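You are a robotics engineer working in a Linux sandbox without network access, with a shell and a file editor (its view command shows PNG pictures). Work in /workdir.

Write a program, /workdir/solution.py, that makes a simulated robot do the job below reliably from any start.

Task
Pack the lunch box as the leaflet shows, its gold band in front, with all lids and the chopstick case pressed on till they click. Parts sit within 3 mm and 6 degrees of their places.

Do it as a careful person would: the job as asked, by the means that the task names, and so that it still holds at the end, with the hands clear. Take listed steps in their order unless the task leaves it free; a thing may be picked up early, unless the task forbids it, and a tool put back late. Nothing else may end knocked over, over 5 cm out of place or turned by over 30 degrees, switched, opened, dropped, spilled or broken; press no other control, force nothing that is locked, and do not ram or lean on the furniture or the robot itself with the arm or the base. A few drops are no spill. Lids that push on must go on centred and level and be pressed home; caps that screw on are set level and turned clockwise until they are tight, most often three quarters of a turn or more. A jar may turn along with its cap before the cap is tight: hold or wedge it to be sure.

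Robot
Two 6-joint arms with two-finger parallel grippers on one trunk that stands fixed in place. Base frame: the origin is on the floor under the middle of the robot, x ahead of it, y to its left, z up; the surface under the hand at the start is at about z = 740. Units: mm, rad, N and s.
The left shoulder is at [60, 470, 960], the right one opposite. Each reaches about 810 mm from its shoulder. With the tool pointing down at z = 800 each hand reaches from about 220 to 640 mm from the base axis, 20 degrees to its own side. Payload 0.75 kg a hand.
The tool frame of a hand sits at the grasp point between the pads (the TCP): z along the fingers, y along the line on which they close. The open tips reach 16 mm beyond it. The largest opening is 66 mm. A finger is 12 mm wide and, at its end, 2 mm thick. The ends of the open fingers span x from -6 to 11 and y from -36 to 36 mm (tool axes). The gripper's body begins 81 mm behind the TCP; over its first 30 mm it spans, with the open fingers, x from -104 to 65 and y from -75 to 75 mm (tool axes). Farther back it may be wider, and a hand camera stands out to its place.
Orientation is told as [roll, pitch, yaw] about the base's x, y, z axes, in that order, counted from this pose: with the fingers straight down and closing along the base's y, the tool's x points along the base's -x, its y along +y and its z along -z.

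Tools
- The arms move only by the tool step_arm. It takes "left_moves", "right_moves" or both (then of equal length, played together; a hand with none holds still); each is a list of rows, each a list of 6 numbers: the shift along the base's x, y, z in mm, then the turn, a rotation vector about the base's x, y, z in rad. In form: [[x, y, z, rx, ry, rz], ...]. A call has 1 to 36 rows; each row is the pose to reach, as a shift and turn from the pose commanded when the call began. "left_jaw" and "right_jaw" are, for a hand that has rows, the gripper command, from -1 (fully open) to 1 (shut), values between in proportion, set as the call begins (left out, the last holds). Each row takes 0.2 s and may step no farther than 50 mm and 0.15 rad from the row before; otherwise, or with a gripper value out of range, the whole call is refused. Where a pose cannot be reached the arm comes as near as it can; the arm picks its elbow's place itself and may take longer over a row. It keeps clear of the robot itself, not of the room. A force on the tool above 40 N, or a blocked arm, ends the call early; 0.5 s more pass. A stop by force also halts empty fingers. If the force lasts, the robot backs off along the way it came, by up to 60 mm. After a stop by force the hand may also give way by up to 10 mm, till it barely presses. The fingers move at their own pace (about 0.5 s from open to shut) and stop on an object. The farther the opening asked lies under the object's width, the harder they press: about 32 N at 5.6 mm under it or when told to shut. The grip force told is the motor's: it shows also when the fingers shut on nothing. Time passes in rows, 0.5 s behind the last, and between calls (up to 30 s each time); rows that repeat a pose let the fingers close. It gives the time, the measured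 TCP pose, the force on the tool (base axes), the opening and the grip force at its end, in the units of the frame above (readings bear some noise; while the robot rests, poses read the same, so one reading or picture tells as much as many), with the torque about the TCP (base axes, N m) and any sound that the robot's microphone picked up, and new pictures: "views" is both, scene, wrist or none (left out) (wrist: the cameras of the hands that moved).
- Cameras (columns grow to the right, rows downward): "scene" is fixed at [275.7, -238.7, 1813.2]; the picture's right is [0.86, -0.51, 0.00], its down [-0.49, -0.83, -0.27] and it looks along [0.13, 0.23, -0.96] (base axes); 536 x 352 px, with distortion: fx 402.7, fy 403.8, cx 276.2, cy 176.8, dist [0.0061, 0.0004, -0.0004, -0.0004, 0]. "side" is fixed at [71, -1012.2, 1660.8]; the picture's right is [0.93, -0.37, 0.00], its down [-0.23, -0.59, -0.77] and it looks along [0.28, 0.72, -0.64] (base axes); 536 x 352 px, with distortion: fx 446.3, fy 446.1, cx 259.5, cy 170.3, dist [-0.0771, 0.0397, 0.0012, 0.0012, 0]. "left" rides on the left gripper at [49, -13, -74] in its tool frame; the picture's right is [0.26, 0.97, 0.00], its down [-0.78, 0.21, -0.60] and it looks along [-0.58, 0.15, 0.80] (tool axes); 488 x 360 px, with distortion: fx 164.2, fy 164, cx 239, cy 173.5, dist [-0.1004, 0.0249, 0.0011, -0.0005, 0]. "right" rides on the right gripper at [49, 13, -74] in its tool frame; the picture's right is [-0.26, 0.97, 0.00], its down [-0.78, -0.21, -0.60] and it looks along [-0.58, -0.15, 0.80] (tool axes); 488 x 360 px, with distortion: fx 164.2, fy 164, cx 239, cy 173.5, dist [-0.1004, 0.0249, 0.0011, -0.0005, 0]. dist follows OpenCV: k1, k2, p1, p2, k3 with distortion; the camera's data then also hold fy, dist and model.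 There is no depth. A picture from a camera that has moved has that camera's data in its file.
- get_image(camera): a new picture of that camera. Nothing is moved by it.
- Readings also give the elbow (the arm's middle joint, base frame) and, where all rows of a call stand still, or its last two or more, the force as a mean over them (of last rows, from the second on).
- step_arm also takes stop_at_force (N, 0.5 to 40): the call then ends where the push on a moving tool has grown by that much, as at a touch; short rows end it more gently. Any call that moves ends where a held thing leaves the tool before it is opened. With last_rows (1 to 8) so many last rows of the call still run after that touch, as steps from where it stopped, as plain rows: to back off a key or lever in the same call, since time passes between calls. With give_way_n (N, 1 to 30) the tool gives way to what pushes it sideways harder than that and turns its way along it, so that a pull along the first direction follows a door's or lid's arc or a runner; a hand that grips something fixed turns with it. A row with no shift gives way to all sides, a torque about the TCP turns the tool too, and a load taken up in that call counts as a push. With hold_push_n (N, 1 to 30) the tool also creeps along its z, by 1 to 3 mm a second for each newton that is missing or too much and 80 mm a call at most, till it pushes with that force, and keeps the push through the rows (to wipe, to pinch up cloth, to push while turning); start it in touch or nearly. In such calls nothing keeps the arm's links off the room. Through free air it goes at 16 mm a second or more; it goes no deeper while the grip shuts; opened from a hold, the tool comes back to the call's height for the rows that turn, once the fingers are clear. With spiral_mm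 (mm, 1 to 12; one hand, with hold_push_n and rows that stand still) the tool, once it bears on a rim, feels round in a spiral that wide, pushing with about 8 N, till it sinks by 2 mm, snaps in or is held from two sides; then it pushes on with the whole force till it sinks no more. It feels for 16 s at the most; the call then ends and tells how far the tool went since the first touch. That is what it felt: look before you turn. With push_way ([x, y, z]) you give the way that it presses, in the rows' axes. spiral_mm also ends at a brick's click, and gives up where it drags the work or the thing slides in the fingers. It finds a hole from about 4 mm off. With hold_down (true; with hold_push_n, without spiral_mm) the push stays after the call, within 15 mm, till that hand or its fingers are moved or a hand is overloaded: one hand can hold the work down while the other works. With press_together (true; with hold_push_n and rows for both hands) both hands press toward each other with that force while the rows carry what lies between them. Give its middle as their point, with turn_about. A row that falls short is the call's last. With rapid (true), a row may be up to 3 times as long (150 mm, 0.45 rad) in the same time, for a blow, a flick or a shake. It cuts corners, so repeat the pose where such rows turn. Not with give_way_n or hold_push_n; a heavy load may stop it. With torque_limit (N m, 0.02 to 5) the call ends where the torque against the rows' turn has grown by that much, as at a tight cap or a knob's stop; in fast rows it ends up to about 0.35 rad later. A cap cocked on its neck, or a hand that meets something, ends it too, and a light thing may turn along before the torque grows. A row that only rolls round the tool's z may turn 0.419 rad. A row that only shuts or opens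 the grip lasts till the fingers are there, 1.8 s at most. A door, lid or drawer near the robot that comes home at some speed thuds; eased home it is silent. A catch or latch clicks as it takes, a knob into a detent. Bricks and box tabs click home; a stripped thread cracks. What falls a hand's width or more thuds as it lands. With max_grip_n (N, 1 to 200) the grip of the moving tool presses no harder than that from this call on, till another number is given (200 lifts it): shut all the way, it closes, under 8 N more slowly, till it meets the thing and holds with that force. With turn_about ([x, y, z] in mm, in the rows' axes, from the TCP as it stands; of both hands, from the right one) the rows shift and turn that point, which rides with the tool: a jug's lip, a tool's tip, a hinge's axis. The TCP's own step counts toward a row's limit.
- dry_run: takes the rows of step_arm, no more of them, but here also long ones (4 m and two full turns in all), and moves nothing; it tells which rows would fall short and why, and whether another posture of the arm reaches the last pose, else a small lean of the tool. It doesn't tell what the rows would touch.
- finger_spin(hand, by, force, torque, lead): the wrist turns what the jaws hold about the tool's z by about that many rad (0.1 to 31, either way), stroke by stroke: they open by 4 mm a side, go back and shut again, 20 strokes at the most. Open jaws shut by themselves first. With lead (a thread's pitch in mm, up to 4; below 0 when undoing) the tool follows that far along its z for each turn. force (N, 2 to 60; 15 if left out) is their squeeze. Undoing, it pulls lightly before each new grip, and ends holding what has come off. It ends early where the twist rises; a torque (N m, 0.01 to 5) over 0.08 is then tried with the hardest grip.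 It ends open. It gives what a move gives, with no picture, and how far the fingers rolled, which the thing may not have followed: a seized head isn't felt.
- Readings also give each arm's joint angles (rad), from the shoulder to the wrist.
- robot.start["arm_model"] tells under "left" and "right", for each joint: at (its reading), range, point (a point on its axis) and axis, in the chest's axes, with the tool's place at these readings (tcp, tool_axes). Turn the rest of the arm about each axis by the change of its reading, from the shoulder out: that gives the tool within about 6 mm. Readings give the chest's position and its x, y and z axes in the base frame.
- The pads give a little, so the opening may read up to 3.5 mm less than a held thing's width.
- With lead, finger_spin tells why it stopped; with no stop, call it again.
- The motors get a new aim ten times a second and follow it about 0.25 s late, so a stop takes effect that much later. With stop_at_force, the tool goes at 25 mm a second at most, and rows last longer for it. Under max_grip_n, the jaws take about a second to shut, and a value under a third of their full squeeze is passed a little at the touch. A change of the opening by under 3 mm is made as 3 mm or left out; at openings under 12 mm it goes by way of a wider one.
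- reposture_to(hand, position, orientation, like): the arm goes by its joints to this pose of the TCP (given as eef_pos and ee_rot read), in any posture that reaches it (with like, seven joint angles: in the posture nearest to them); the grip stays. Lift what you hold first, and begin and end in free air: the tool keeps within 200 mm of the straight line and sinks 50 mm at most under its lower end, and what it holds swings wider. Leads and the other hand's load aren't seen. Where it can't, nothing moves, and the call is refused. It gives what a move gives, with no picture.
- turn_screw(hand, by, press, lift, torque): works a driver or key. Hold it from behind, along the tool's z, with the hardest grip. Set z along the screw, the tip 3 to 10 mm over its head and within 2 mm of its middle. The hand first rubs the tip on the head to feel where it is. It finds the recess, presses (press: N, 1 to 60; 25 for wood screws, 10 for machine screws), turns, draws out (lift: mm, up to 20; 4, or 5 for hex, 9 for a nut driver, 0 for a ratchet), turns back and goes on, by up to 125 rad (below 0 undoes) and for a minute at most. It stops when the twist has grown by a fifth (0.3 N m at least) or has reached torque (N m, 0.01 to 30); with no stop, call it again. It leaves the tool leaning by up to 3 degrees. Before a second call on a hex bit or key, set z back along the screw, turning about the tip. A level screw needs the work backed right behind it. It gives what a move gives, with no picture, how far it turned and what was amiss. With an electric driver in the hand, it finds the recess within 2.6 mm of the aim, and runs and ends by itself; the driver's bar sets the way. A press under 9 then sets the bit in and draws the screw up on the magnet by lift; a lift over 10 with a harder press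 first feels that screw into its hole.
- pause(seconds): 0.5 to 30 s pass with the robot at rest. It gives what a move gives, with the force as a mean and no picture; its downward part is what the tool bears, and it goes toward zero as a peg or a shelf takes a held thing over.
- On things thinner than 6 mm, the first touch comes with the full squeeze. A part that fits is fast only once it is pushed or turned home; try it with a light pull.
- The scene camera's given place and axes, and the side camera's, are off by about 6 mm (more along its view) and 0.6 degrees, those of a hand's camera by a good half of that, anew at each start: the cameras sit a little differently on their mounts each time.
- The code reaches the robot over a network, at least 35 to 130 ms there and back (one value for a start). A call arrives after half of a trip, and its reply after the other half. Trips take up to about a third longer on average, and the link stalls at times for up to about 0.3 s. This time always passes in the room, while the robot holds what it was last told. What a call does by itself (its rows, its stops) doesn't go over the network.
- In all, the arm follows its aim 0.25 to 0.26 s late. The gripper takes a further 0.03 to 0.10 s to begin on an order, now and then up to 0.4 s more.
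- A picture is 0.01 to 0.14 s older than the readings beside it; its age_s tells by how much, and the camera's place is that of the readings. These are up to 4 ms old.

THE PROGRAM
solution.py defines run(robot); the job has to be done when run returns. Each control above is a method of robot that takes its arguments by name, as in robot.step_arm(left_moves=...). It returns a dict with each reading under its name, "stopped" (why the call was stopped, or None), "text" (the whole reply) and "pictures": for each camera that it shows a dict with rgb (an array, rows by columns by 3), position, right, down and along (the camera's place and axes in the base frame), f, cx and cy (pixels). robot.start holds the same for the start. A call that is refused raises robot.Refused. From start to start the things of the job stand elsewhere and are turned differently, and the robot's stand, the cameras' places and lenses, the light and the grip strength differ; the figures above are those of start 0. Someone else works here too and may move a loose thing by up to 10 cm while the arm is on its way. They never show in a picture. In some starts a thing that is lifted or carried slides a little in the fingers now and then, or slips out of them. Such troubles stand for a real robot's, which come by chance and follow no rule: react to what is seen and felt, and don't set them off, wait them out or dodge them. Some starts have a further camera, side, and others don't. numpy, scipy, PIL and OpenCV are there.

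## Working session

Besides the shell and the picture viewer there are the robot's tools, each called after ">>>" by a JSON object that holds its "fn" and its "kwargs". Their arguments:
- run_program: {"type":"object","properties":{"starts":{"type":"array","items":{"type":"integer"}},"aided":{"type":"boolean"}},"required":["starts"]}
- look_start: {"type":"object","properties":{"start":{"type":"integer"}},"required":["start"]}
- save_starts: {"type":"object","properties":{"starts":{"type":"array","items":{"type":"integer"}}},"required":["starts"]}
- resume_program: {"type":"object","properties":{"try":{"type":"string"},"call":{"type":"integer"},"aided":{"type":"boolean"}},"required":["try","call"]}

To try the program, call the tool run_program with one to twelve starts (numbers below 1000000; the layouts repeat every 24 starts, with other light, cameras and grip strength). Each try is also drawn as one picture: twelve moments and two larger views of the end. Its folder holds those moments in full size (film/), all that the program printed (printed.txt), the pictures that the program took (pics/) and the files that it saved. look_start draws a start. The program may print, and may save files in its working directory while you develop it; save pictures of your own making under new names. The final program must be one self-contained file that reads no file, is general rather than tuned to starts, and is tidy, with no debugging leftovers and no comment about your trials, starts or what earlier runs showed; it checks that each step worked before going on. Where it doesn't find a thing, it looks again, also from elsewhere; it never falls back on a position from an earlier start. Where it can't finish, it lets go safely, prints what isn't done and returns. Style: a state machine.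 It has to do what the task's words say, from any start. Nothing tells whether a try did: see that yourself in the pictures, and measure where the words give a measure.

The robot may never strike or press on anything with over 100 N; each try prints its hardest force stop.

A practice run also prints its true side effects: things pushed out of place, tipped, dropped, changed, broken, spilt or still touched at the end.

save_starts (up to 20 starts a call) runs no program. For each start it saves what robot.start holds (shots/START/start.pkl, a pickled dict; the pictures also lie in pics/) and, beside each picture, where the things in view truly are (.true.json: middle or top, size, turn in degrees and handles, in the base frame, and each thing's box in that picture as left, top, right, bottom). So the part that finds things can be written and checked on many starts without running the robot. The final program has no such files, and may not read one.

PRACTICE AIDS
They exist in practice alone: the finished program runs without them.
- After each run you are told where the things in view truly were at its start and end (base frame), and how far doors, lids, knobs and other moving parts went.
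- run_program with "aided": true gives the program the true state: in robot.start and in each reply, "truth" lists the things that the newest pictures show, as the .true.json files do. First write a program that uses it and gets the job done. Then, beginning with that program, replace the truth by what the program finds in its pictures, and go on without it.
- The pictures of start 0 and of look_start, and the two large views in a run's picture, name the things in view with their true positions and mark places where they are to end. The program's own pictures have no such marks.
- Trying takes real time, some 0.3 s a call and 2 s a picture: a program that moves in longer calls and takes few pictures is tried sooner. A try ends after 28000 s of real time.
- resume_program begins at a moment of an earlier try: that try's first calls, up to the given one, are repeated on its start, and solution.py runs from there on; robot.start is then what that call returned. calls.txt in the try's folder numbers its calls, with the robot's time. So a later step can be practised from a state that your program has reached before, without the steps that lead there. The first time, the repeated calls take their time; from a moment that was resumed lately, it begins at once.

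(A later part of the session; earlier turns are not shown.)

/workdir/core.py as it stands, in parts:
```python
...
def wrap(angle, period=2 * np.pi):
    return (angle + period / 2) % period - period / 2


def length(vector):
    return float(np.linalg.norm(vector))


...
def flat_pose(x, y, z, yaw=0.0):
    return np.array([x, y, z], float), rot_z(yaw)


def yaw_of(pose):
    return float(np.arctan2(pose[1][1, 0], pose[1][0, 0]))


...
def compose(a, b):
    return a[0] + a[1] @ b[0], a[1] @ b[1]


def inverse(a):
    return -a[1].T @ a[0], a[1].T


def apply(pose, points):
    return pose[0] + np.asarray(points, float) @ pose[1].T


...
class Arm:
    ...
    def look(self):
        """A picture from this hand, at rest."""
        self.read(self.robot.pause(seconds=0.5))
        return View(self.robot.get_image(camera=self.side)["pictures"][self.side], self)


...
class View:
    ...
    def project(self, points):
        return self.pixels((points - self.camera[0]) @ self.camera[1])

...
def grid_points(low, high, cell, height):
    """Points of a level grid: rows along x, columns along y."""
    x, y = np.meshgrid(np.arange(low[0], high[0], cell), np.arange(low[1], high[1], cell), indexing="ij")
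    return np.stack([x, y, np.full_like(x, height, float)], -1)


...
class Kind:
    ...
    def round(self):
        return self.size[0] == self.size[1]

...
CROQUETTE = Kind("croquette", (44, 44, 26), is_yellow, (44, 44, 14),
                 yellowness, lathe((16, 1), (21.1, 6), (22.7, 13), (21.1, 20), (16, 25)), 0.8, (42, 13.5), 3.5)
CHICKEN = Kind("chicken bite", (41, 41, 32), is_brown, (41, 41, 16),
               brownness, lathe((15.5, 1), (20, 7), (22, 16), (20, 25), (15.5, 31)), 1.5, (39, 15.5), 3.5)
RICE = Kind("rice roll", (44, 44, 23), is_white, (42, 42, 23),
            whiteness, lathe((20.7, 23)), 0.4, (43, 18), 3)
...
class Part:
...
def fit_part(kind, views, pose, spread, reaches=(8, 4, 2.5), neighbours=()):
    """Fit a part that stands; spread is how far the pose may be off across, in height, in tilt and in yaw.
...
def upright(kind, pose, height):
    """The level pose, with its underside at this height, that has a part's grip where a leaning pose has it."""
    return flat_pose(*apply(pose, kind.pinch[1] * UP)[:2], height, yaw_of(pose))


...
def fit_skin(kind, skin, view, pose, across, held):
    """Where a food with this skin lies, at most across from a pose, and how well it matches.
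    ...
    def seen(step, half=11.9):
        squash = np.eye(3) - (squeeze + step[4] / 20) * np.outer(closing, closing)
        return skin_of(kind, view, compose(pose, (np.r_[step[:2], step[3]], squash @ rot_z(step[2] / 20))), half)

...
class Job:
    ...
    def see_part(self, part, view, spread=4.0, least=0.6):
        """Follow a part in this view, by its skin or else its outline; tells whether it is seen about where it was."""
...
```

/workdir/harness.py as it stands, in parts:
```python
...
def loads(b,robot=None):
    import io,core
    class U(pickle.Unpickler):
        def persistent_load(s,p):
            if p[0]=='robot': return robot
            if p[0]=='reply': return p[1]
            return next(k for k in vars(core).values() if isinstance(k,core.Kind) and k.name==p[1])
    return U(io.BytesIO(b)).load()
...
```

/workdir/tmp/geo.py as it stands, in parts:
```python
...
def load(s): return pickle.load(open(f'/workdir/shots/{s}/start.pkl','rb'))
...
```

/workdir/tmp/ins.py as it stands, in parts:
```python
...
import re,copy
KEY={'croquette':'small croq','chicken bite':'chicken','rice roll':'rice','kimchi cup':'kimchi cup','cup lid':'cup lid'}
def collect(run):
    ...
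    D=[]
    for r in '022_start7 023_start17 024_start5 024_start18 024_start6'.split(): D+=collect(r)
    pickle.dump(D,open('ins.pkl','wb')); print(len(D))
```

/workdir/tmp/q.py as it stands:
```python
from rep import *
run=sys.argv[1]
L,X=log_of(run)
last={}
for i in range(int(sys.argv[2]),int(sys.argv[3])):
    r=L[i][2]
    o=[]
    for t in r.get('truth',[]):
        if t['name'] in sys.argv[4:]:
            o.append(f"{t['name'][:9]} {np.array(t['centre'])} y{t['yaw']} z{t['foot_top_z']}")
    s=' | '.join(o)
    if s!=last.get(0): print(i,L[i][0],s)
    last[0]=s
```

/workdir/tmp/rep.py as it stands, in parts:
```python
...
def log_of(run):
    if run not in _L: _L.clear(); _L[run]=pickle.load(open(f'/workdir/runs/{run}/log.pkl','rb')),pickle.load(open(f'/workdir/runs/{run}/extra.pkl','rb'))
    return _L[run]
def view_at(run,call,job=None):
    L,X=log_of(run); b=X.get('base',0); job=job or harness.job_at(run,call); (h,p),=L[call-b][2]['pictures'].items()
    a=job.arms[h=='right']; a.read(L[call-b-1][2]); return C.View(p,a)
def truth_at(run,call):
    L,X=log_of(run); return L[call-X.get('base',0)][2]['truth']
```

```bash
cd /workdir/tmp; cat > chick.py <<'P'
from rep import *
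from core import *
rows=[]; S=[]
for run in '022_start7 023_start17 024_start5 024_start18 024_start6'.split():
    L,X=log_of(run); seen=set(); row=[]
    for c,n,b in X['states']:
        if n!='take': continue
        job=harness.loads(b); p=job.part
        if p.kind not in (CHICKEN,CROQUETTE) or job.scene.parts.index(p) in seen: continue
        seen.add(job.scene.parts.index(p))
        k=next(i for i in range(c+1,c+9) if L[i][0]=='get_image')
        v=view_at(run,k,job); job.see_part(p,v,1.5,.45)
        pts=apply(p.pose,grid_points((-30,-30),(30,30),.25,p.kind.size[2]-8.0)); px=v.project(pts).astype(np.float32)
        im=cv2.remap(v.rgb,px[...,0],px[...,1],cv2.INTER_CUBIC).clip(0,255); im=(255*(im/255)**.7).astype(np.uint8)
        cv2.drawMarker(im,(120,120),(0,255,255),0,10); row.append(im)
        print(run,k,p.kind.name,v.arm.side,apply(inverse(p.pose),v.camera[0]))
    rows.append(np.vstack(row[:4]))
cv2.imwrite('a.png',np.hstack(rows)[...,::-1])
P
python chick.py
```

```text
022_start7 411 croquette left [-42.2 -11.1 122.5]
022_start7 462 croquette left [-42.1 -11.  121.9]
022_start7 499 chicken bite left [-62. -10. 114.]
022_start7 596 chicken bite left [-49.1  -7.6 126.4]
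023_start17 415 croquette left [-45.9 -15.2 133.6]
023_start17 451 croquette left [-45.9 -15.  133.4]
023_start17 494 chicken bite left [-69.2 -14.6 123.2]
023_start17 587 chicken bite left [-51.5 -15.3 135.1]
024_start5 357 croquette left [-59.   -9.8 121.5]
024_start5 420 croquette left [-44.5 -10.2 129.7]
024_start5 464 chicken bite left [-43.4 -11.9 136. ]
024_start5 540 chicken bite left [-43.6 -11.4 135.3]
024_start18 353 croquette left [-45.1 -10.  132.8]
024_start18 464 croquette left [-42.8  -7.7 135.2]
024_start18 567 chicken bite left [-54.8  -9.  136.1]
024_start18 640 chicken bite left [-54.2  -8.7 136.2]
024_start6 382 croquette left [ 32.6   9.  140.6]
024_start6 445 croquette left [-47.4  -7.7 133. ]
024_start6 483 chicken bite left [-45.7  -8.5 138.8]
024_start6 558 chicken bite left [-46.3  -9.  137. ]
```

View /workdir/tmp/a.png

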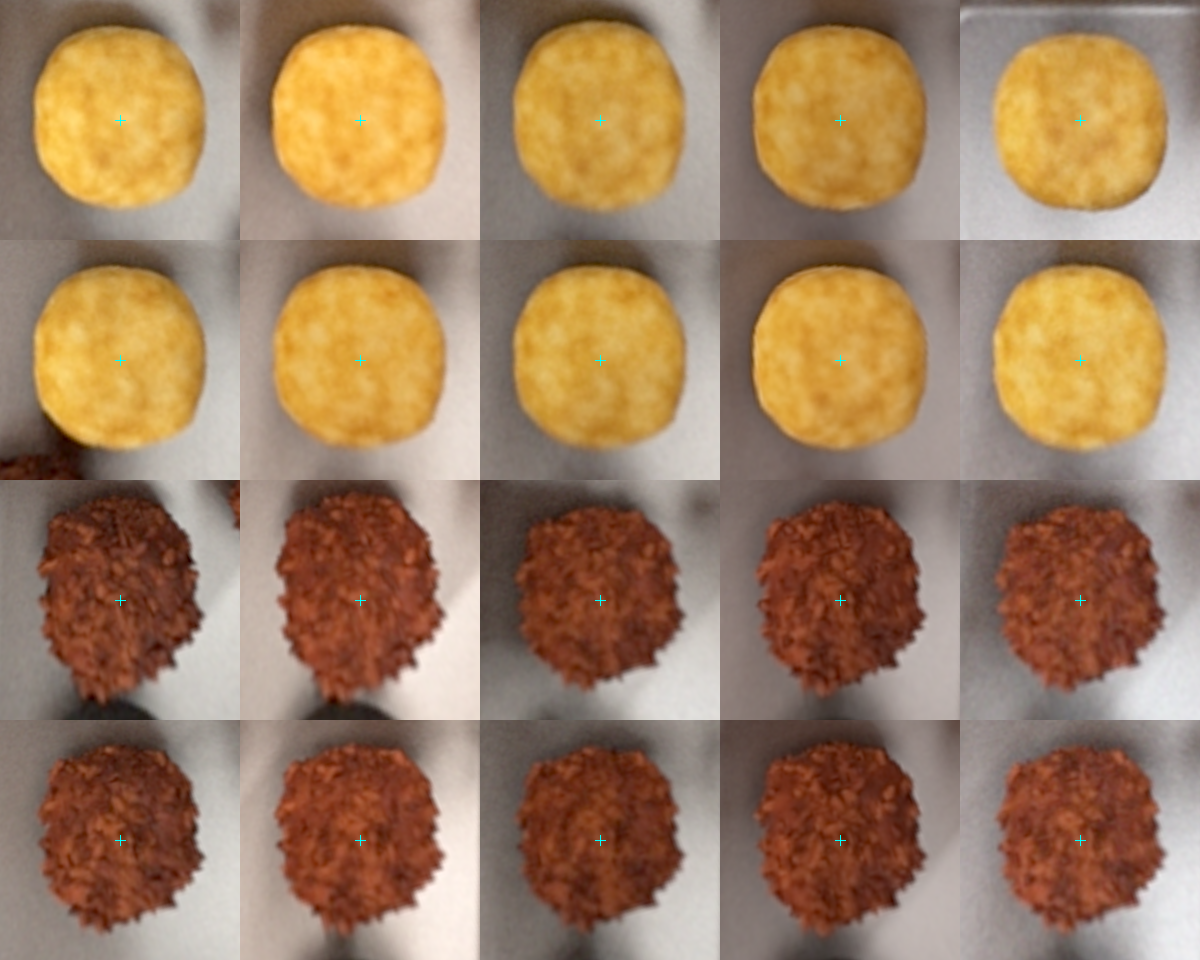

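```bash
cd /workdir; awk -F'[][ ]' '$2>=632 && $2<=716' runs/024_start18/dbg.txt | cut -c1-170; cd tmp; python q.py 024_start18 640 700 chicken 2>&1 | cut -c1-200 | head -70
```

```text
[634 1127s] part chicken bite left [ 0.6 -0.6  0.  -0. ] 1.0 55
[634 1127s] part rice roll left [-0.1 -0.4 -0.1 -0. ] 0.94 45
[637 1132s] part chicken bite left [-0.4  0.4  0.  -0. ] 1.0 54
[637 1132s] STATE take chicken bite
[640 1135s] part chicken bite left [ 0.2 -0.   0.1  0. ] 0.93 51
[644 1142s]   nudge [ 0.  -0.1 -0.1] 3.0
[645 1146s] gripped 38.1 3.6 [ 0.   1.1 -1.3  0.1  0.4  0.1]
[647 1150s] STATE carry chicken bite
[650 1154s] held [-0.9 -0.7  1.3 -0.  -0.  -4.2] 0.6579927486590613 38.1
[650 1154s] box left [-0.4  0.8  0.2  0.4] 0.93 37
[654 1160s] held [ 0.1  0.1 -0.2  0.  -0.   0.6] 0.6275521857426816 38.1
[654 1160s] box left [ 0.8 -0.6 -0.2 -0.4] 0.94 31
[657 1166s] over [ 0.6  0.3  0.2 -0.2  0.1 -0.1]
[657 1166s] STATE set_down chicken bite
[658 1169s] STATE ease_in chicken bite
[658 1169s] down [ 1.   1.9  0.9  0.5 -0.  -0.1] 4.2
[662 1175s] STATE inspect chicken bite
[664 1176s] box left [-0.8  0.5  0.1 -0.2] 0.92 45
[664 1176s] part chicken bite left [ 1.2 -0.4  0.   0. ] 0.62 34
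[664 1176s] skin chicken bite [ 1.7  0.2 -1.3] 0.72
[664 1176s] STATE next_step chicken bite
[664 1176s] STATE approach chicken bite
[664 1176s] plan right 2.8 [ 0.   0.  15.5] 0.0 True
[668 1188s] box right [-0.6 -0.9 -0.3  0.9] 0.96 26
[668 1188s] part chicken bite right [ 0.9 -0.7 -0.  -0. ] 0.78 42
[668 1188s] skin chicken bite [ 0.4  0.3 -3.2] 0.38
[668 1188s] STATE take chicken bite
[671 1191s] box right [ 0.  -0.3 -0.   0.3] 1.0 19
[671 1191s] part chicken bite right [ 0.4 -0.5 -0.   0. ] 0.56 30
[671 1191s] skin chicken bite [0.4 1.8 8.2] 0.36
[674 1198s]   nudge [0.3 0.3 0.3] 3.0
[675 1200s] gripped 37.8 4.0 [-1.3 -1.  -1.2 -0.7  0.4  0. ]
[677 1204s] STATE carry chicken bite
[680 1208s]   fits [(0.61, 23), (0.49, 18)]
[680 1208s] held [ 3.2  0.8 -0.5  0.   0.   0. ] (0.61, 23) 37.8
[680 1208s] box right [ 0.5  1.3 -0.2 -0.8] 0.84 31
[684 1214s]   fits [(0.59, 23), (0.61, 23)]
[684 1214s] held [-0.2 -0.4  0.  -0.   0.   0. ] (0.59, 23) 37.8
[684 1214s] box right [-0.4 -0.3 -0.1  0. ] 0.79 34
[686 1218s] over [-0.1 -0.3  0.1  0.3 -0.1 -0.1]
[686 1218s] STATE set_down chicken bite
[687 1221s] STATE ease_in chicken bite
[687 1221s]   nudge [-0.1 -0.1  0.3] 3.2
[687 1221s] down [ 0.1  0.1  1.1 -0.3  0.7 -0.3] 3.2
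[691 1228s] STATE inspect chicken bite
[693 1229s] box right [ 0.2 -0.4 -0.  -0.1] 0.82 49
[693 1229s] part chicken bite right [ 0.1  1.4 -0.   0. ] 0.44 24
[693 1229s] skin chicken bite [-0.3  4.1 -1.1] 0.79
[693 1229s] PLACED chicken bite [-4.  -1.1  0. ] 0.8 False is 4.1 mm and 1 degrees off its place
[693 1229s] STATE next_step chicken bite
[693 1229s] STATE approach chicken bite
[693 1229s] plan right 2.8 [ 0.   0.  15.5] 0.0 True
[696 1232s] box right [-0.1 -0.3 -0.   0.1] 0.82 47
[696 1232s] part chicken bite right [ 0.6 -2.7 -0.   0. ] 0.37 20
[696 1232s] skin chicken bite [-0.  -0.  -1.6] 0.82
[696 1232s] STATE take chicken bite
[699 1236s] box right [-0.2 -0.2 -0.   0. ] 0.88 50
[699 1236s] part chicken bite right [ 0.3 -1.5 -0.  -0. ] 0.24 13
[699 1236s] skin chicken bite [-0.  -0.   0.1] 0.8
[702 1242s]   nudge [ 0.3 -0.2 -0.3] 3.2
[703 1245s] gripped 37.4 4.3 [-0.4  0.2  0.5  0.1  0.1 -0.2]
[703 1245s] STATE ease_in chicken bite
[703 1245s]   nudge [ 0.8 -4.2  3.2] 5.5
[704 1246s]   nudge [ 2.3 -2.1  1.7] 4.9
[705 1247s]   nudge [ 2.  -1.9  0.3] 3.3
[706 1248s]   nudge [ 1.9 -1.8  0. ] 4.5
[707 1249s]   nudge [ 0.3 -0.2 -0.4] 4.6
[707 1249s] down [-0.3  0.2 -0.2 -2.9 -1.   0.4] 4.6
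[711 1255s] STATE inspect chicken bite
[713 1256s] box right [ 0.3  0.6 -0.3 -0.1] 0.83 52
[713 1256s] part chicken bite right [-0.1 -2.3 -0.   0. ] 0.39 21
[713 1256s] skin chicken bite [-0.8  0.4 -1. ] 0.8
[713 1256s] PLACED chicken bite [-0.2 -0.8  0. ] 0.4 False None
[713 1256s] STATE next_step chicken bite
[713 1256s] STATE approach rice roll
[713 1256s] plan left 8.3 [ 0.  0. 18.] 15.0 True
640 get_image 
```

```bash
cd /workdir/tmp; cat > sk.py <<'P'
"dataset of food views"
from rep import *
from core import *
KEY={'croquette':'small croq','chicken bite':'chicken','rice roll':'rice'}
D=[]
for run in '022_start7 023_start17 024_start5 024_start18 024_start6'.split():
    L,X=log_of(run); S=X['states']
    for (c,n,b),(c2,_,_) in zip(S,S[1:]):
        if n not in('take','carry','inspect'): continue
        job=harness.loads(b); p=job.part
        if p is None or not p.kind.edible: continue
        k=next((i for i in range(c+1,c2+1) if L[i][0]=='get_image'),None)
        if k is None: continue
        v=view_at(run,k,job)
        pose=compose(v.tool,inverse(job.plan.grip)) if n=='carry' else p.pose
        T=[t for t in truth_at(run,k) if t['name'].startswith(KEY[p.kind.name])]
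        if not T: continue
        t=min(T,key=lambda t:length(np.array(t['centre'][:2])-pose[0][:2]))
        v.arm=None; v.features={}
        D.append(dict(run=run,k=k,state=n,idx=job.scene.parts.index(p),kind=p.kind.name,view=v,pose=pose,t=t,tint=job.plan.arm.tint,side=job.plan.arm.side))
pickle.dump(D,open('sk.pkl','wb')); print(len(D))
P
python sk.py; cat > sk2.py <<'P'
from rep import *
from core import *
import core
D=pickle.load(open('sk.pkl','rb'))
KIND={k.name:k for k in (CROQUETTE,CHICKEN,RICE)}
class A: pass
for d in D: d['view'].arm=A(); d['view'].arm.tint=d['tint']
def make(top,R,s1,s2):
    def skin_of(kind, view, pose, half=11.9):
        g=grid_points((-half, -half), (half + 0.1, half + 0.1), 0.7, top)
        g[...,2]-=np.minimum((g[...,0]**2+g[...,1]**2),400)/(2*R)
        pixels = view.project(apply(pose,g)).astype(np.float32)
        patch = np.log(cv2.remap(view.rgb, pixels[..., 0], pixels[..., 1], cv2.INTER_CUBIC).clip(0) + 25)
        return cv2.GaussianBlur(patch, (0, 0), s1) - cv2.GaussianBlur(patch, (0, 0), s2)
    return skin_of
def test(name,par,show=False):
    core.skin_of=make(*par); kind=KIND[name]; first={}; out={'same':[],'other':[],'held':[],'oheld':[]}
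    for d in D:
        if d['kind']!=name: continue
        key=d['run'],d['idx']; v=d['view']
        if key not in first:
            pose=upright(kind,fit_part(kind,[v],d['pose'],(1.5,.5,.003,.01)).pose,d['pose'][0][2])
            first[key]=core.skin_of(kind,v,pose),wrap(yaw_of(pose)-np.radians(d['t']['yaw'])),apply(inverse(pose),v.camera[0]); continue
        skin,dy,eye=first[key]; held=d['state']=='carry'
        f,m=fit_skin(kind,skin,v,d['pose'],7.0,held)
        e=np.degrees(wrap(yaw_of(f)-np.radians(d['t']['yaw'])-dy)); other=apply(inverse(f),v.camera[0])[0]*eye[0]<0
        o=fit_part(kind,[v],f,(1.5,.5,.003,.01)).pose
        off=apply(inverse(f),o[0])[:2]
        out[('oheld' if other else 'held') if held else 'other' if other else 'same'].append((m,e,*off))
        if show: print(d['run'],d['k'],d['state'],d['side'],other,round(m,2),round(e,1),off)
    print(name,par,' | '.join(f"{k} {len(a)} m {np.mean(a[:,0]):.2f}/{a[:,0].min():.2f} e {np.median(abs(a[:,1])):.1f}/{abs(a[:,1]).max():.0f} off {np.median(a[:,2]):.1f},{np.median(a[:,3]):.1f}" for k,a in ((k,np.array(a)) for k,a in out.items()) if len(a)))
if __name__=='__main__':
  for par in [(31,1e9,1,4),(31,40,1,4),(31,25,1,4),(29,40,1,4),(29,25,1,4),(27,25,1,4),(33,25,1,4),(31,18,1,4)]: test('chicken bite',par)
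P
time python sk2.py
```

```text
150
chicken bite (31, 1000000000.0, 1, 4) same 11 m 0.63/0.30 e 0.5/144 off 0.1,0.0 | other 29 m 0.47/0.26 e 0.8/82 off 0.5,0.5 | held 13 m 0.61/0.36 e 0.4/137 off 0.5,-0.0 | oheld 6 m 0.43/0.33 e 1.1/3 off 0.8,0.9
chicken bite (31, 40, 1, 4) same 10 m 0.72/0.58 e 0.4/1 off 0.2,0.1 | other 30 m 0.48/0.30 e 1.0/3 off 1.4,0.6 | held 11 m 0.67/0.29 e 0.7/139 off 0.4,-0.1 | oheld 8 m 0.44/0.38 e 1.4/3 off 3.2,1.1
chicken bite (31, 25, 1, 4) same 10 m 0.72/0.57 e 0.5/1 off 0.2,0.1 | other 30 m 0.45/0.27 e 1.3/6 off 1.7,0.5 | held 11 m 0.66/0.26 e 0.8/179 off 0.3,-0.0 | oheld 8 m 0.42/0.24 e 1.9/4 off 2.2,0.1
chicken bite (29, 40, 1, 4) same 11 m 0.68/0.33 e 0.4/175 off 0.3,0.1 | other 29 m 0.45/0.28 e 1.2/5 off 2.2,0.5 | held 9 m 0.73/0.71 e 0.7/1 off 0.2,-0.1 | oheld 10 m 0.39/0.29 e 1.4/155 off 0.1,-0.3
chicken bite (29, 25, 1, 4) same 10 m 0.71/0.56 e 0.4/2 off 0.4,0.1 | other 30 m 0.44/0.32 e 1.9/4 off 2.5,0.5 | held 13 m 0.61/0.26 e 1.1/178 off 0.1,-0.2 | oheld 6 m 0.38/0.21 e 2.8/5 off -0.2,-1.1
chicken bite (27, 25, 1, 4) same 10 m 0.71/0.55 e 0.6/1 off 0.5,0.1 | other 30 m 0.41/0.28 e 2.5/6 off 3.2,0.4 | held 11 m 0.64/0.37 e 0.9/164 off -0.1,-0.1 | oheld 8 m 0.33/0.23 e 5.4/60 off -0.0,-0.9
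chicken bite (33, 25, 1, 4) same 10 m 0.72/0.59 e 0.5/1 off 0.1,0.0 | other 30 m 0.50/0.34 e 0.9/2 off 0.6,0.6 | held 11 m 0.68/0.31 e 0.7/139 off 0.6,-0.1 | oheld 8 m 0.49/0.42 e 1.6/3 off 2.1,1.0
chicken bite (31, 18, 1, 4) same 12 m 0.63/0.19 e 0.4/173 off 0.3,0.1 | other 28 m 0.41/0.32 e 1.7/35 off 2.0,0.6 | held 12 m 0.64/0.39 e 1.0/178 off 0.2,-0.1 | oheld 7 m 0.37/0.23 e 3.4/5 off 0.7,-0.6
real	1m2.050s
user	1m1.943s
sys	0m0.252s
```

```bash
cd /workdir/tmp; cat > sk3.py <<'P'
from sk2 import *
# multi-view stereo of the chicken top
kind=CHICKEN; core.skin_of=make(33,25,1,4); V=[]; first={}
for d in D:
    if d['kind']!=kind.name or d['state']=='carry': continue
    v=d['view']; T=d['t']
    pose=upright(kind,fit_part(kind,[v],d['pose'],(1.5,.5,.003,.01)).pose,d['pose'][0][2])
    if not V: skin=core.skin_of(kind,v,pose)
    f,m=fit_skin(kind,skin,v,pose,7.0,False)
    if m>.4: V.append((v,f,apply(inverse(f),v.camera[0]),pose))
print(len(V),np.array([e for _,_,e,_ in V]).round())
Z=np.arange(20,40,.5); sc=[]
for z in Z:
    P=[]
    for v,f,e,_ in V:
        px=v.project(apply(f,grid_points((-21,-21),(21.1,21.1),.7,z))).astype(np.float32)
        p=np.log(cv2.remap(v.rgb,px[...,0],px[...,1],cv2.INTER_CUBIC).clip(0)+25).mean(2); p=cv2.GaussianBlur(p,(0,0),.8)-cv2.GaussianBlur(p,(0,0),3)
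        P.append(p/np.sqrt(cv2.GaussianBlur(p*p,(0,0),4)+1e-5))
    P=np.array(P); s=np.array([e[0]>0 for _,_,e,_ in V])
    sc.append(cv2.GaussianBlur(P[s].mean(0)*P[~s].mean(0),(0,0),2.5))
sc=np.array(sc); H=Z[sc.argmax(0)]
np.set_printoptions(precision=1); print(H[2::4,2::4]); print((sc.max(0)[2::4,2::4]*10).round())
P
python sk3.py
```

```text
30 [[-62. -10. 114.]
 [-64. -15. 147.]
 [ 44. -15. 137.]
 [ 45. -14. 137.]
 [-49.  -7. 126.]
 [-52. -13. 154.]
 [-69. -15. 123.]
 [-70. -18. 155.]
 [ 51.  -5. 166.]
 [-51. -15. 135.]
 [-53. -17. 163.]
 [-43. -12. 136.]
 [-44. -11. 166.]
 [-43. -12. 135.]
 [-47. -11. 167.]
 [ 45. -11. 131.]
 [-54.  -8. 136.]
 [-55. -11. 168.]
 [ 42.  -9. 143.]
 [-54.  -9. 136.]
 [-56. -13. 168.]
 [ 42. -13. 142.]
 [ 42.  -7. 169.]
 [ 40. -10. 170.]
 [-45.  -8. 139.]
 [-49.  -8. 170.]
 [-45.  -8. 137.]
 [-49.  -9. 170.]
 [ 43. -12. 165.]
 [ 44. -16. 136.]]
[[39.5 35.5 20.  23.  24.  24.5 24.5 24.5 25.  24.5 29.  27.5 29.  29.5 37. ]
 [38.5 29.5 27.5 23.5 24.  24.5 27.5 24.5 26.5 27.  29.5 28.5 28.5 37.5 39.5]
 [26.  26.  26.  26.5 25.  28.5 27.5 27.5 27.  26.5 30.  29.  28.5 24.  22.5]
 [22.  22.  26.  26.5 27.  29.  28.  28.  28.  27.  27.5 26.5 30.5 30.  24.5]
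 [21.5 21.5 35.5 28.  28.5 30.5 31.  28.  28.  28.  28.  28.  23.  22.5 30.5]
 [20.5 21.  21.  28.5 28.5 30.5 31.  31.5 29.  28.5 28.5 28.  23.5 23.5 33. ]
 [20.  20.5 28.  28.5 29.5 31.5 31.5 31.5 31.  29.  29.  28.5 26.  24.  23. ]
 [25.  26.  29.  29.5 31.  32.  32.5 32.5 31.5 30.5 30.  30.  27.5 26.5 21.5]
 [25.5 29.  29.5 30.5 31.5 33.  33.  33.  32.  31.  30.5 29.5 28.  28.5 29.5]
 [32.5 21.  20.5 30.5 31.5 32.  33.  33.  32.5 31.5 31.  29.5 27.5 25.  23. ]
 [23.  28.  28.  21.5 31.  31.5 32.  32.5 25.  20.  31.  30.5 27.5 28.5 29. ]
 [24.  24.  26.5 28.  29.5 30.  30.5 32.5 32.5 31.5 30.  29.5 30.  29.5 29.5]
 [24.5 24.5 24.5 25.  36.5 29.5 30.  29.5 26.  31.5 30.5 26.  23.5 31.  39.5]
 [25.  24.5 24.5 22.  20.5 29.  29.5 29.5 28.  26.5 26.  24.5 23.5 23.5 39.5]
 [23.  24.5 34.5 20.5 28.5 28.  28.5 35.5 39.5 26.  27.  25.  23.5 22.  32. ]]
[[ 0.  0.  1.  2.  3.  2.  2.  2.  2.  2.  1.  1.  2.  2.  1.]
 [ 0.  1.  1.  2.  6.  4.  3.  2.  2.  3.  2.  3.  3.  1.  0.]
 [ 0.  1.  3.  3.  3.  5.  3.  2.  4.  4.  2.  4.  4.  2.  0.]
 [ 1.  1.  1.  2.  2.  3.  2.  4.  5.  2.  3.  4.  4.  1.  0.]
 [ 3.  3.  1.  1.  3.  4.  3.  2.  3.  3.  5.  4.  3.  1.  0.]
 [ 2.  4.  2.  4.  4.  6.  8.  6.  3.  4.  4.  3.  2.  2.  0.]
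 [ 0.  3.  2.  4.  4.  5.  6.  7.  7.  7.  4.  1.  1.  4.  1.]
 [ 2.  3.  5.  5.  4.  6.  5.  7.  9.  7.  4.  2.  3.  4.  1.]
 [ 1.  2.  3.  4.  5.  3.  2.  5.  6.  6.  4.  3.  6.  5.  1.]
 [ 2.  1.  2.  4.  7.  5.  3.  6.  6.  5.  4.  1.  4.  2.  2.]
 [ 2.  2.  2.  2.  4.  7.  5.  6.  5.  2.  2.  3.  3.  3.  0.]
 [ 1.  2.  2.  3.  3.  4.  5.  7.  5.  2.  3.  6.  4.  3.  1.]
 [ 1.  2.  3.  2.  2.  3.  3.  4.  4.  3.  1.  4.  2.  1.  0.]
 [ 0.  1.  2.  3.  4.  2.  2.  2.  2.  3.  3.  3.  2.  0. -0.]
 [ 1.  0.  1.  2.  4.  4.  2.  1.  1.  0.  1.  1.  1.  0.  0.]]
```

```bash
cd /workdir/tmp; cat > sk4.py <<'P'
from sk2 import *
import sk2
def make(x,y,top,slope,s1,s2):
    def skin_of(kind, view, pose, half=11.9):
        g=grid_points((-half, -half), (half + 0.1, half + 0.1), 0.7, top)
        g[...,2]-=slope*np.hypot(g[...,0]-x,g[...,1]-y)
        pixels = view.project(apply(pose,g)).astype(np.float32)
        patch = np.log(cv2.remap(view.rgb, pixels[..., 0], pixels[..., 1], cv2.INTER_CUBIC).clip(0) + 25)
        return cv2.GaussianBlur(patch, (0, 0), s1) - cv2.GaussianBlur(patch, (0, 0), s2)
    return skin_of
sk2.make=make
if __name__=='__main__':
  for par in [(4,-1.5,33.6,.33,1,4),(4,-1.5,33.6,.33,1.4,4),(4,-1.5,33.6,.33,1.4,6),(4,-1.5,33.6,.33,1,3),(4,-1.5,34.6,.33,1,4),(4,-1.5,33.6,.25,1,4)]: test('chicken bite',par)
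  for par in [(0,0,25,0,1,4),(0,0,26,0,1,4),(0,0,27,0.1,1,4),(0,0,26,0.1,1,4)]: test('croquette',par)
  for par in [(0,0,22,0,1,4),(0,0,23,0,1,4),(0,0,24,0,1,4)]: test('rice roll',par)
P
time python sk4.py
```

```text
chicken bite (4, -1.5, 33.6, 0.33, 1, 4) same 10 m 0.72/0.59 e 0.6/1 off 0.2,0.1 | other 30 m 0.59/0.40 e 0.8/3 off 1.0,0.6 | held 11 m 0.67/0.36 e 0.5/119 off 0.2,-0.2 | oheld 8 m 0.53/0.39 e 0.7/1 off 1.8,1.0
chicken bite (4, -1.5, 33.6, 0.33, 1.4, 4) same 10 m 0.71/0.57 e 0.8/1 off 0.2,0.1 | other 30 m 0.61/0.41 e 1.0/3 off 1.0,0.6 | held 12 m 0.65/0.33 e 0.9/135 off 0.2,-0.1 | oheld 7 m 0.61/0.54 e 0.8/1 off 1.7,1.0
chicken bite (4, -1.5, 33.6, 0.33, 1.4, 6) same 10 m 0.69/0.56 e 0.7/2 off 0.1,0.1 | other 30 m 0.62/0.43 e 1.2/4 off 1.0,0.7 | held 11 m 0.68/0.36 e 0.6/99 off 0.1,-0.1 | oheld 8 m 0.61/0.38 e 1.1/3 off 1.6,1.0
chicken bite (4, -1.5, 33.6, 0.33, 1, 3) same 10 m 0.73/0.61 e 0.4/1 off 0.2,0.0 | other 30 m 0.58/0.39 e 0.7/2 off 1.1,0.6 | held 11 m 0.66/0.36 e 0.7/119 off 0.1,-0.2 | oheld 8 m 0.51/0.44 e 0.6/1 off 1.8,1.0
chicken bite (4, -1.5, 34.6, 0.33, 1, 4) same 11 m 0.66/0.33 e 0.8/131 off 0.1,0.0 | other 29 m 0.57/0.31 e 0.7/53 off 0.3,0.6 | held 12 m 0.64/0.37 e 0.9/118 off 0.2,-0.0 | oheld 7 m 0.56/0.52 e 0.4/1 off 0.8,1.1
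chicken bite (4, -1.5, 33.6, 0.25, 1, 4) same 12 m 0.63/0.31 e 0.8/131 off 0.1,-0.0 | other 28 m 0.56/0.30 e 0.4/55 off 0.5,0.6 | held 12 m 0.65/0.40 e 0.6/128 off 0.3,-0.0 | oheld 7 m 0.53/0.47 e 0.8/1 off 1.2,1.1
croquette (0, 0, 25, 0, 1, 4) same 14 m 0.87/0.80 e 0.3/1 off 0.4,-0.1 | other 10 m 0.76/0.59 e 0.5/1 off 1.1,0.0 | held 10 m 0.89/0.85 e 0.4/1 off -0.4,-0.0 | oheld 5 m 0.82/0.81 e 0.4/1 off 2.4,0.1
croquette (0, 0, 26, 0, 1, 4) same 14 m 0.87/0.82 e 0.4/1 off 0.3,-0.1 | other 10 m 0.77/0.61 e 0.6/1 off 0.4,-0.0 | held 10 m 0.89/0.85 e 0.5/1 off -0.3,-0.0 | oheld 5 m 0.82/0.81 e 0.5/1 off 1.5,0.1
croquette (0, 0, 27, 0.1, 1, 4) same 14 m 0.87/0.82 e 0.4/1 off 0.3,-0.1 | other 10 m 0.80/0.67 e 0.5/1 off 0.4,0.0 | held 10 m 0.89/0.85 e 0.5/1 off -0.2,0.0 | oheld 5 m 0.88/0.87 e 0.3/1 off 1.3,0.2
croquette (0, 0, 26, 0.1, 1, 4) same 14 m 0.87/0.80 e 0.3/1 off 0.4,-0.1 | other 10 m 0.79/0.65 e 0.6/1 off 1.1,0.0 | held 10 m 0.89/0.85 e 0.5/1 off -0.4,0.0 | oheld 5 m 0.88/0.87 e 0.5/1 off 2.3,0.1
rice roll (0, 0, 22, 0, 1, 4) same 10 m 0.98/0.96 e 0.6/1 off -0.1,-0.0 | other 2 m 0.97/0.97 e 0.3/0 off 1.0,0.0 | held 10 m 0.98/0.97 e 0.4/1 off 0.1,0.8
rice roll (0, 0, 23, 0, 1, 4) same 10 m 0.98/0.96 e 0.5/1 off -0.2,-0.0 | other 2 m 0.98/0.97 e 0.4/0 off -0.0,0.0 | held 10 m 0.98/0.97 e 0.4/1 off 0.2,0.8
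rice roll (0, 0, 24, 0, 1, 4) same 10 m 0.98/0.96 e 0.5/1 off -0.3,-0.1 | other 2 m 0.98/0.97 e 0.4/0 off -1.1,0.0 | held 10 m 0.98/0.98 e 0.5/1 off 0.4,0.9
real	1m12.937s
user	1m12.756s
sys	0m0.352s
```

```bash
cd /workdir/tmp; cat > sk5.py <<'P'
from sk4 import *
test('chicken bite',(4,-1.5,34.4,.3,1.2,4),True)
P
time python sk5.py
```

```text
022_start7 509 carry left False 0.64 -0.9 [ 0.5 -0.4]
022_start7 532 inspect left False 0.57 0.5 [0.4 0.2]
022_start7 539 take right True 0.3 -24.4 [-4.4 -2.7]
022_start7 552 inspect right True 0.35 51.1 [ 1.2 -3.9]
022_start7 558 take right True 0.36 3.4 [1.2 0.7]
022_start7 570 carry right False 0.44 130.9 [ 2.3 -0.2]
022_start7 586 inspect right False 0.31 89.0 [-5.   0.7]
022_start7 607 carry left False 0.69 -1.9 [0.2 0.5]
022_start7 627 inspect left False 0.81 0.2 [-0.  -0.4]
023_start17 504 carry left False 0.73 -0.8 [ 0.3 -0.1]
023_start17 520 inspect left False 0.52 -0.3 [-0.1  0.4]
023_start17 527 take right True 0.38 -53.1 [ 0.1 -4.4]
023_start17 543 inspect right True 0.39 37.3 [ 0.9 -5.8]
023_start17 549 take right False 0.37 130.9 [ 2.8 -4.2]
023_start17 558 carry right False 0.45 120.9 [0.6 0.6]
023_start17 577 inspect right True 0.43 55.2 [ 0.2 -3.8]
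023_start17 600 carry left False 0.67 -0.4 [0.2 0.2]
023_start17 622 inspect left False 0.71 1.9 [-0.1 -0.1]
024_start5 477 carry left False 0.7 -1.0 [ 0.2 -0.1]
024_start5 492 inspect left False 0.68 -1.1 [-0.   0.1]
024_start5 499 take right True 0.62 0.8 [0.4 0.7]
024_start5 511 carry right True 0.57 0.8 [1.2 1.2]
024_start5 530 inspect right True 0.64 0.8 [0.2 0.5]
024_start5 550 carry left False 0.79 -0.7 [ 0.4 -0.2]
024_start5 565 inspect left False 0.78 1.4 [ 0.2 -0.2]
024_start5 572 take right True 0.63 0.8 [0.5 0.5]
024_start5 583 carry right True 0.58 1.4 [0.5 0.8]
024_start5 600 inspect right True 0.62 0.6 [0.  0.5]
024_start5 606 take right True 0.66 0.6 [0.2 0.7]
024_start5 627 inspect right True 0.69 0.6 [0.3 0.6]
024_start18 579 carry left False 0.7 -0.5 [ 0.4 -0.6]
024_start18 592 inspect left False 0.76 0.1 [-0.   0.2]
024_start18 599 take right True 0.68 0.2 [0.3 0.6]
024_start18 610 carry right True 0.58 0.7 [0.4 0.7]
024_start18 630 inspect right True 0.67 0.7 [0.6 0.4]
024_start18 650 carry left False 0.7 -0.6 [ 0.7 -0.8]
024_start18 664 inspect left False 0.73 0.5 [ 0.4 -0.2]
024_start18 671 take right True 0.56 -0.1 [0.5 0.5]
024_start18 680 carry right True 0.61 0.4 [0.8 1. ]
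024_start18 693 inspect right True 0.61 1.4 [0.2 0.6]
024_start18 699 take right True 0.58 0.2 [0.2 0.8]
024_start18 713 inspect right True 0.59 0.7 [0.  0.5]
024_start6 493 carry left False 0.71 -0.6 [ 0.  -0.1]
024_start6 508 inspect left False 0.6 0.6 [0.1 0. ]
024_start6 515 take right True 0.58 0.2 [0.5 0.6]
024_start6 526 carry right True 0.52 -0.8 [1.2 1.1]
024_start6 548 inspect right True 0.61 -0.1 [-0.   0.6]
024_start6 567 carry left False 0.7 -2.3 [-0.1  0.2]
024_start6 581 inspect left False 0.65 -1.1 [0.1 0. ]
024_start6 588 take right True 0.69 0.3 [0.4 0.6]
024_start6 599 carry right True 0.61 0.0 [0.5 1.2]
024_start6 614 inspect right True 0.75 0.5 [-0.1  0.8]
024_start6 620 take right True 0.71 0.2 [0.5 1. ]
024_start6 633 inspect right True 0.72 0.0 [0.  0.7]
024_start6 639 take right True 0.71 -0.1 [0.4 1. ]
024_start6 651 carry right True 0.58 0.4 [0.3 1.2]
024_start6 667 inspect right True 0.7 -0.2 [0.1 0.4]
024_start6 673 take right True 0.71 0.2 [0.2 0.9]
024_start6 689 inspect right True 0.72 0.5 [0.  0.7]
chicken bite (4, -1.5, 34.4, 0.3, 1.2, 4) same 12 m 0.62/0.31 e 0.8/131 off 0.0,0.0 | other 28 m 0.59/0.30 e 0.6/55 off 0.2,0.6 | held 12 m 0.66/0.44 e 0.9/131 off 0.3,-0.1 | oheld 7 m 0.58/0.52 e 0.7/1 off 0.5,1.1
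real	0m10.685s
user	0m10.507s
sys	0m0.285s
```

```bash
cd /workdir/tmp; cat > dn.py <<'P'
"true offsets of round parts at hover, at 'down', and after release"
from rep import *
from core import *
import re
KEY={'croquette':'small croq','chicken bite':'chicken','rice roll':'rice','kimchi cup':'kimchi cup','cup lid':'cup lid'}
for run in sys.argv[1:]:
    L,X=log_of(run); S=X['states']; b0=X.get('base',0)
    for i,(c,n,b) in enumerate(S):
        if n!='ease_in': continue
        job=harness.loads(b); p=job.part
        if not job.plan.final: continue
        c2=S[i+1][0]; pl=(p.base or p).place[0]
        def off(k):
            T=truth_at(run,k); bx=[t for t in T if t['name']=='lunch box']
            if not bx: return '?'
            B=flat_pose(*bx[0]['centre'][:2],740,np.radians(bx[0]['yaw']))
            t=min((t for t in T if t['name'].startswith(KEY[p.kind.name])),key=lambda t:length(apply(inverse(B),t['centre'])[:2]-pl[:2]))
            d=apply(inverse(B),t['centre'])[:2]-pl[:2]
            return f"{d[0]:4.1f},{d[1]:4.1f} y{(t['yaw']-bx[0]['yaw']+45)%90-45:3.0f} t{t['tilt']:2.0f} z{t['foot_top_z'][0]-744:2.0f}"
        g=job.plan.grip; lean=np.degrees(np.arccos(-g[1][2,2])); side=np.sign((job.scene.box[1].T@compose(job.goal,g)[1][:,0])[0])
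        print(run[4:],c,job.arm.side[0],p.kind.name[:7].ljust(7),f'{pl[0]:3.0f} lean{lean:3.0f} cam{side:+.0f}',S[i-1][1][:4],'|',off(c-1),'|',off(c),'|',off(c2-4),'|',off(c2-3),'|',off(c2))
P
python dn.py 022_start7 023_start17 024_start5 024_start18 024_start6 | grep -v "kimchi\|rice"
```

```text
start7 430 l croquet -30 lean  0 cam-1 set_ |  0.8,-0.7 y -1 t 0 z57 |  0.7, 0.3 y -2 t 0 z 1 | -0.3, 0.2 y -2 t 0 z 0 |  0.9,-0.1 y -1 t 0 z 0 |  0.0,-1.2 y  0 t 0 z 0
start7 447 l croquet -30 lean  0 cam-1 take |  0.0,-1.2 y  0 t 0 z 0 |  0.0,-1.2 y  0 t 0 z 0 |  0.0,-1.2 y  0 t 0 z 0 |  0.0,-1.2 y  0 t 0 z 0 | -0.8,-2.3 y  0 t 0 z 0
start7 480 l croquet -82 lean  0 cam-1 set_ |  0.8,-1.5 y  0 t 0 z57 | -0.2,-1.6 y -1 t 0 z 0 | -0.2,-1.6 y  0 t 0 z 0 | -0.3,-0.6 y  0 t 0 z 0 | -0.2,-1.6 y  0 t 0 z 0
start7 519 l chicken  82 lean 15 cam-1 set_ |  4.5, 1.0 y -2 t 0 z55 |  5.3, 2.1 y -2 t 0 z 1 |  4.5, 1.0 y -3 t 0 z 0 |  3.5, 0.9 y -3 t 0 z 0 |  4.5, 1.0 y -3 t 0 z 0
start7 543 r chicken  82 lean  0 cam+1 take |  4.5, 1.0 y -3 t 0 z 0 |  3.7,-1.1 y -5 t 0 z 0 |  0.5, 0.6 y -7 t 0 z 0 |  0.5, 0.6 y -7 t 0 z 0 |  0.5, 0.6 y -7 t 0 z 0
start7 578 r chicken  82 lean  0 cam+1 set_ | -1.6, 1.3 y  1 t 0 z57 | -1.5, 0.3 y  1 t 0 z 1 | -0.6, 1.4 y  1 t 0 z 0 | -0.6, 1.4 y  1 t 0 z 0 | -0.6, 1.4 y  1 t 0 z 0
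start7 615 l chicken  30 lean  5 cam-1 set_ |  1.1, 1.3 y -1 t 1 z55 |  1.8, 4.4 y -1 t 1 z 1 |  1.0, 2.3 y  0 t 0 z 0 |  1.9, 0.7 y -2 t 0 z 0 |  2.0,-0.3 y -1 t 0 z 0
start7 854 l cup lid  30 lean  5 cam-1 take | -2.8, 0.5 y -2 t 0 z22 | -2.8, 0.5 y -2 t 0 z22 | -1.7,-0.4 y -1 t 0 z22 | -1.7,-0.4 y -1 t 0 z22 | -1.7,-0.4 y -1 t 0 z22
start17 436 l croquet -30 lean  0 cam-1 set_ | -0.5,-1.2 y  0 t 0 z56 | -0.5,-0.2 y -1 t 0 z 4 | -0.5,-0.2 y -1 t 0 z 4 |  0.5,-1.2 y -1 t 0 z 0 |  0.5,-1.2 y -1 t 0 z 0
start17 473 l croquet -82 lean  0 cam-1 set_ |  1.5,-1.2 y -1 t 0 z56 |  0.5,-0.2 y -1 t 0 z 1 |  1.5,-0.2 y  0 t 0 z 0 |  1.5,-1.2 y  0 t 0 z 0 |  2.5,-1.2 y  0 t 0 z 0
start17 514 l chicken  82 lean 15 cam-1 set_ |  5.5,-0.2 y -1 t 1 z55 |  5.5, 0.8 y -1 t 1 z 1 |  5.5, 0.8 y -1 t 1 z 1 |  4.5, 1.8 y -2 t 0 z 0 |  4.5, 1.8 y -2 t 0 z 0
start17 531 r chicken  82 lean  0 cam+1 take |  4.5, 1.8 y -2 t 0 z 0 |  4.5, 0.8 y -3 t 0 z 0 |  2.5, 1.8 y -4 t 0 z 0 |  2.5, 0.8 y -4 t 0 z 0 |  2.5,-0.2 y -7 t 0 z 0
start17 565 r chicken  82 leannan cam+1 set_ |  1.5,-0.2 y  0 t 0 z58 |  0.5,-0.2 y  0 t 0 z 4 |  1.5,-1.2 y  0 t 0 z 0 |  1.5,-1.2 y  0 t 0 z 0 |  1.5,-1.2 y  0 t 0 z 0
start17 610 l chicken  30 lean  5 cam-1 set_ | -0.5, 1.8 y -1 t 1 z56 | -1.5, 1.8 y -1 t 1 z 2 |  0.5, 0.8 y -2 t 0 z 0 |  1.5, 0.8 y -3 t 0 z 0 |  0.5,-0.2 y -1 t 0 z 0
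start17 874 l cup lid  30 lean  0 cam-1 take | -2.5, 0.2 y -6 t 0 z22 | -3.5,-0.8 y -7 t 0 z22 | -1.5, 0.2 y -7 t 0 z22 | -1.5, 0.2 y -7 t 0 z22 | -1.5, 0.2 y -7 t 0 z22
start5 376 l croquet -30 lean 10 cam-1 set_ |  0.5, 1.8 y  0 t 1 z57 | -1.5, 1.8 y  0 t 1 z 2 |  0.5,-0.2 y  0 t 0 z 0 |  1.5,-1.2 y  0 t 0 z 0 |  0.5,-1.2 y  0 t 0 z 0
start5 398 r croquet -30 lean  0 cam+1 take |  0.5,-1.2 y  0 t 0 z 0 |  0.5,-2.2 y  0 t 0 z 0 |  1.5,-0.2 y -1 t 0 z 0 |  1.5,-0.2 y -1 t 0 z 0 |  1.5,-0.2 y -1 t 0 z 0
start5 443 l croquet -82 leannan cam-1 set_ |  0.5,-0.2 y  0 t 0 z56 |  0.5, 1.8 y  0 t 0 z 2 |  0.5, 0.8 y  0 t 0 z 0 | -0.2,-1.7 y  1 t 0 z 0 | -0.2,-1.7 y  1 t 0 z 0
start5 518 r chicken  82 lean  0 cam+1 set_ |  1.8, 0.2 y  1 t 0 z61 |  0.8,-0.8 y  1 t 0 z 4 |  0.8, 1.2 y  1 t 1 z 1 | -0.2, 1.2 y  1 t 0 z 0 |  0.8, 0.2 y -1 t 0 z 0
start5 590 r chicken  30 leannan cam+1 set_ |  1.8,-1.7 y  0 t 0 z60 |  1.8,-1.7 y  0 t 0 z 4 |  1.8,-0.7 y  0 t 0 z 2 |  1.8,-0.7 y  0 t 0 z 0 |  1.8,-0.7 y  0 t 0 z 0
start5 615 r chicken  30 lean  0 cam+1 take |  1.8,-1.7 y -1 t 0 z 0 |  1.8,-0.7 y -1 t 0 z 0 | -0.2, 0.3 y -3 t 0 z 0 | -0.2, 0.3 y -3 t 0 z 0 | -0.2, 0.3 y -3 t 0 z 0
start18 404 r croquet -30 lean  0 cam+1 set_ |  4.1, 0.2 y 11 t 1 z55 |  3.3,-1.0 y 11 t 1 z 0 |  3.3,-1.0 y 11 t 1 z 0 |  3.3,-1.0 y 11 t 0 z 0 |  3.5,-2.0 y 11 t 0 z 0
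start18 442 r croquet -30 leannan cam+1 set_ |  2.1,-0.2 y  0 t 1 z59 |  1.2,-0.4 y -1 t 1 z 2 |  2.4,-1.2 y -1 t 1 z 0 |  1.2,-0.4 y -1 t 0 z 0 |  1.2,-0.4 y -1 t 0 z 0
start18 521 r croquet -82 leannan cam+1 set_ |  3.3,-1.6 y  0 t 0 z60 |  3.6,-2.6 y  0 t 0 z 4 |  3.1,-0.6 y  0 t 1 z 1 |  3.1,-0.6 y  0 t 0 z 0 |  4.1,-0.4 y -1 t 0 z 0
start18 545 r croquet -82 lean  0 cam+1 take |  4.1,-0.4 y -1 t 0 z 0 |  3.3,-1.6 y -1 t 0 z 0 |  1.9, 0.1 y  0 t 0 z 0 |  1.2,-1.0 y -1 t 0 z 0 |  1.2,-1.0 y -1 t 0 z 0
start18 618 r chicken  82 lean  0 cam+1 set_ |  2.3, 1.1 y -1 t 1 z60 |  1.3, 0.9 y -1 t 0 z 3 |  1.5,-0.1 y  0 t 0 z 1 |  2.3,-1.5 y -1 t 0 z 0 |  2.3,-1.5 y -1 t 0 z 0
start18 687 r chicken  30 lean  0 cam+1 set_ |  1.1,-0.5 y -6 t 1 z56 |  0.1,-0.6 y -6 t 0 z 0 |  0.1,-0.6 y -6 t 0 z 0 |  0.1,-0.6 y -6 t 0 z 0 |  0.1,-0.6 y -6 t 0 z 0
start18 703 r chicken  30 lean  0 cam+1 take |  0.1,-0.6 y -6 t 0 z 0 |  0.3,-1.6 y -7 t 0 z 0 |  3.1,-0.1 y -5 t 1 z 0 |  3.1,-0.1 y -5 t 0 z 0 |  3.1,-0.1 y -5 t 0 z 0
start18 955 r cup lid  30 lean  5 cam+1 take | -1.1, 1.1 y-31 t 0 z22 | -1.9,-0.1 y-31 t 0 z22 |  0.1, 0.3 y-31 t 0 z22 |  0.1, 0.3 y-31 t 0 z22 |  0.1, 0.3 y-31 t 0 z22
start6 401 l croquet -30 lean 10 cam+1 set_ |  0.5,-0.2 y  0 t 0 z58 | -1.5,-0.2 y  0 t 1 z 1 |  0.5,-1.2 y -1 t 0 z 0 |  0.5,-1.2 y -1 t 0 z 0 |  0.5,-1.2 y -1 t 0 z 0
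start6 424 r croquet -30 lean  0 cam+1 take |  0.5,-1.2 y -1 t 0 z 0 |  1.5,-1.2 y -1 t 0 z 0 |  0.5,-0.2 y -1 t 0 z 0 |  0.5,-0.2 y -1 t 0 z 0 | -0.5,-0.2 y -1 t 0 z 0
start6 466 l croquet -82 lean  0 cam-1 set_ |  1.5, 0.8 y  0 t 0 z56 |  1.5, 1.8 y  0 t 0 z 2 |  1.5, 0.8 y  0 t 0 z 0 |  0.8,-1.7 y  1 t 0 z 0 |  0.8,-1.7 y  1 t 0 z 0
start6 536 r chicken  82 leannan cam+1 set_ | -0.2, 0.2 y  3 t 1 z57 | -0.2, 0.2 y  3 t 1 z 2 | -0.2, 1.2 y  2 t 1 z 0 |  0.5, 0.8 y  1 t 0 z 0 |  0.5, 0.8 y  1 t 0 z 0
start6 606 r chicken  30 leannan cam+1 set_ |  1.5,-0.2 y  1 t 0 z61 |  1.5,-1.2 y  0 t 0 z 5 |  2.5,-0.2 y  0 t 1 z 3 |  2.5,-0.2 y  0 t 0 z 0 |  2.5,-0.2 y -1 t 0 z 0
start6 624 r chicken  30 lean  0 cam+1 take |  2.5,-0.2 y -1 t 0 z 0 |  2.5,-1.2 y -2 t 0 z 0 |  0.5, 0.8 y -2 t 0 z 0 | -0.5, 0.8 y -2 t 0 z 0 |  0.5,-1.2 y -5 t 0 z 0
start6 658 r chicken  30 lean  0 cam+1 set_ |  1.5,-0.2 y  1 t 0 z60 |  0.5,-0.2 y  1 t 0 z 4 |  1.5,-1.2 y  1 t 1 z 2 |  2.5,-1.2 y  1 t 0 z 0 |  2.5,-1.2 y  1 t 0 z 0
start6 679 r chicken  30 lean  0 cam+1 take |  2.5,-1.2 y  1 t 0 z 0 |  1.5,-2.2 y -1 t 0 z 0 |  0.5,-0.2 y -4 t 0 z 0 |  0.5,-0.2 y -4 t 0 z 0 |  0.5,-0.2 y -4 t 0 z 0/workdir/tmp/dn.py:20: RuntimeWarning: invalid value encountered in arccos
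  g=job.plan.grip; lean=np.degrees(np.arccos(-g[1][2,2])); side=np.sign((job.scene.box[1].T@compose(job.goal,g)[1][:,0])[0])
```

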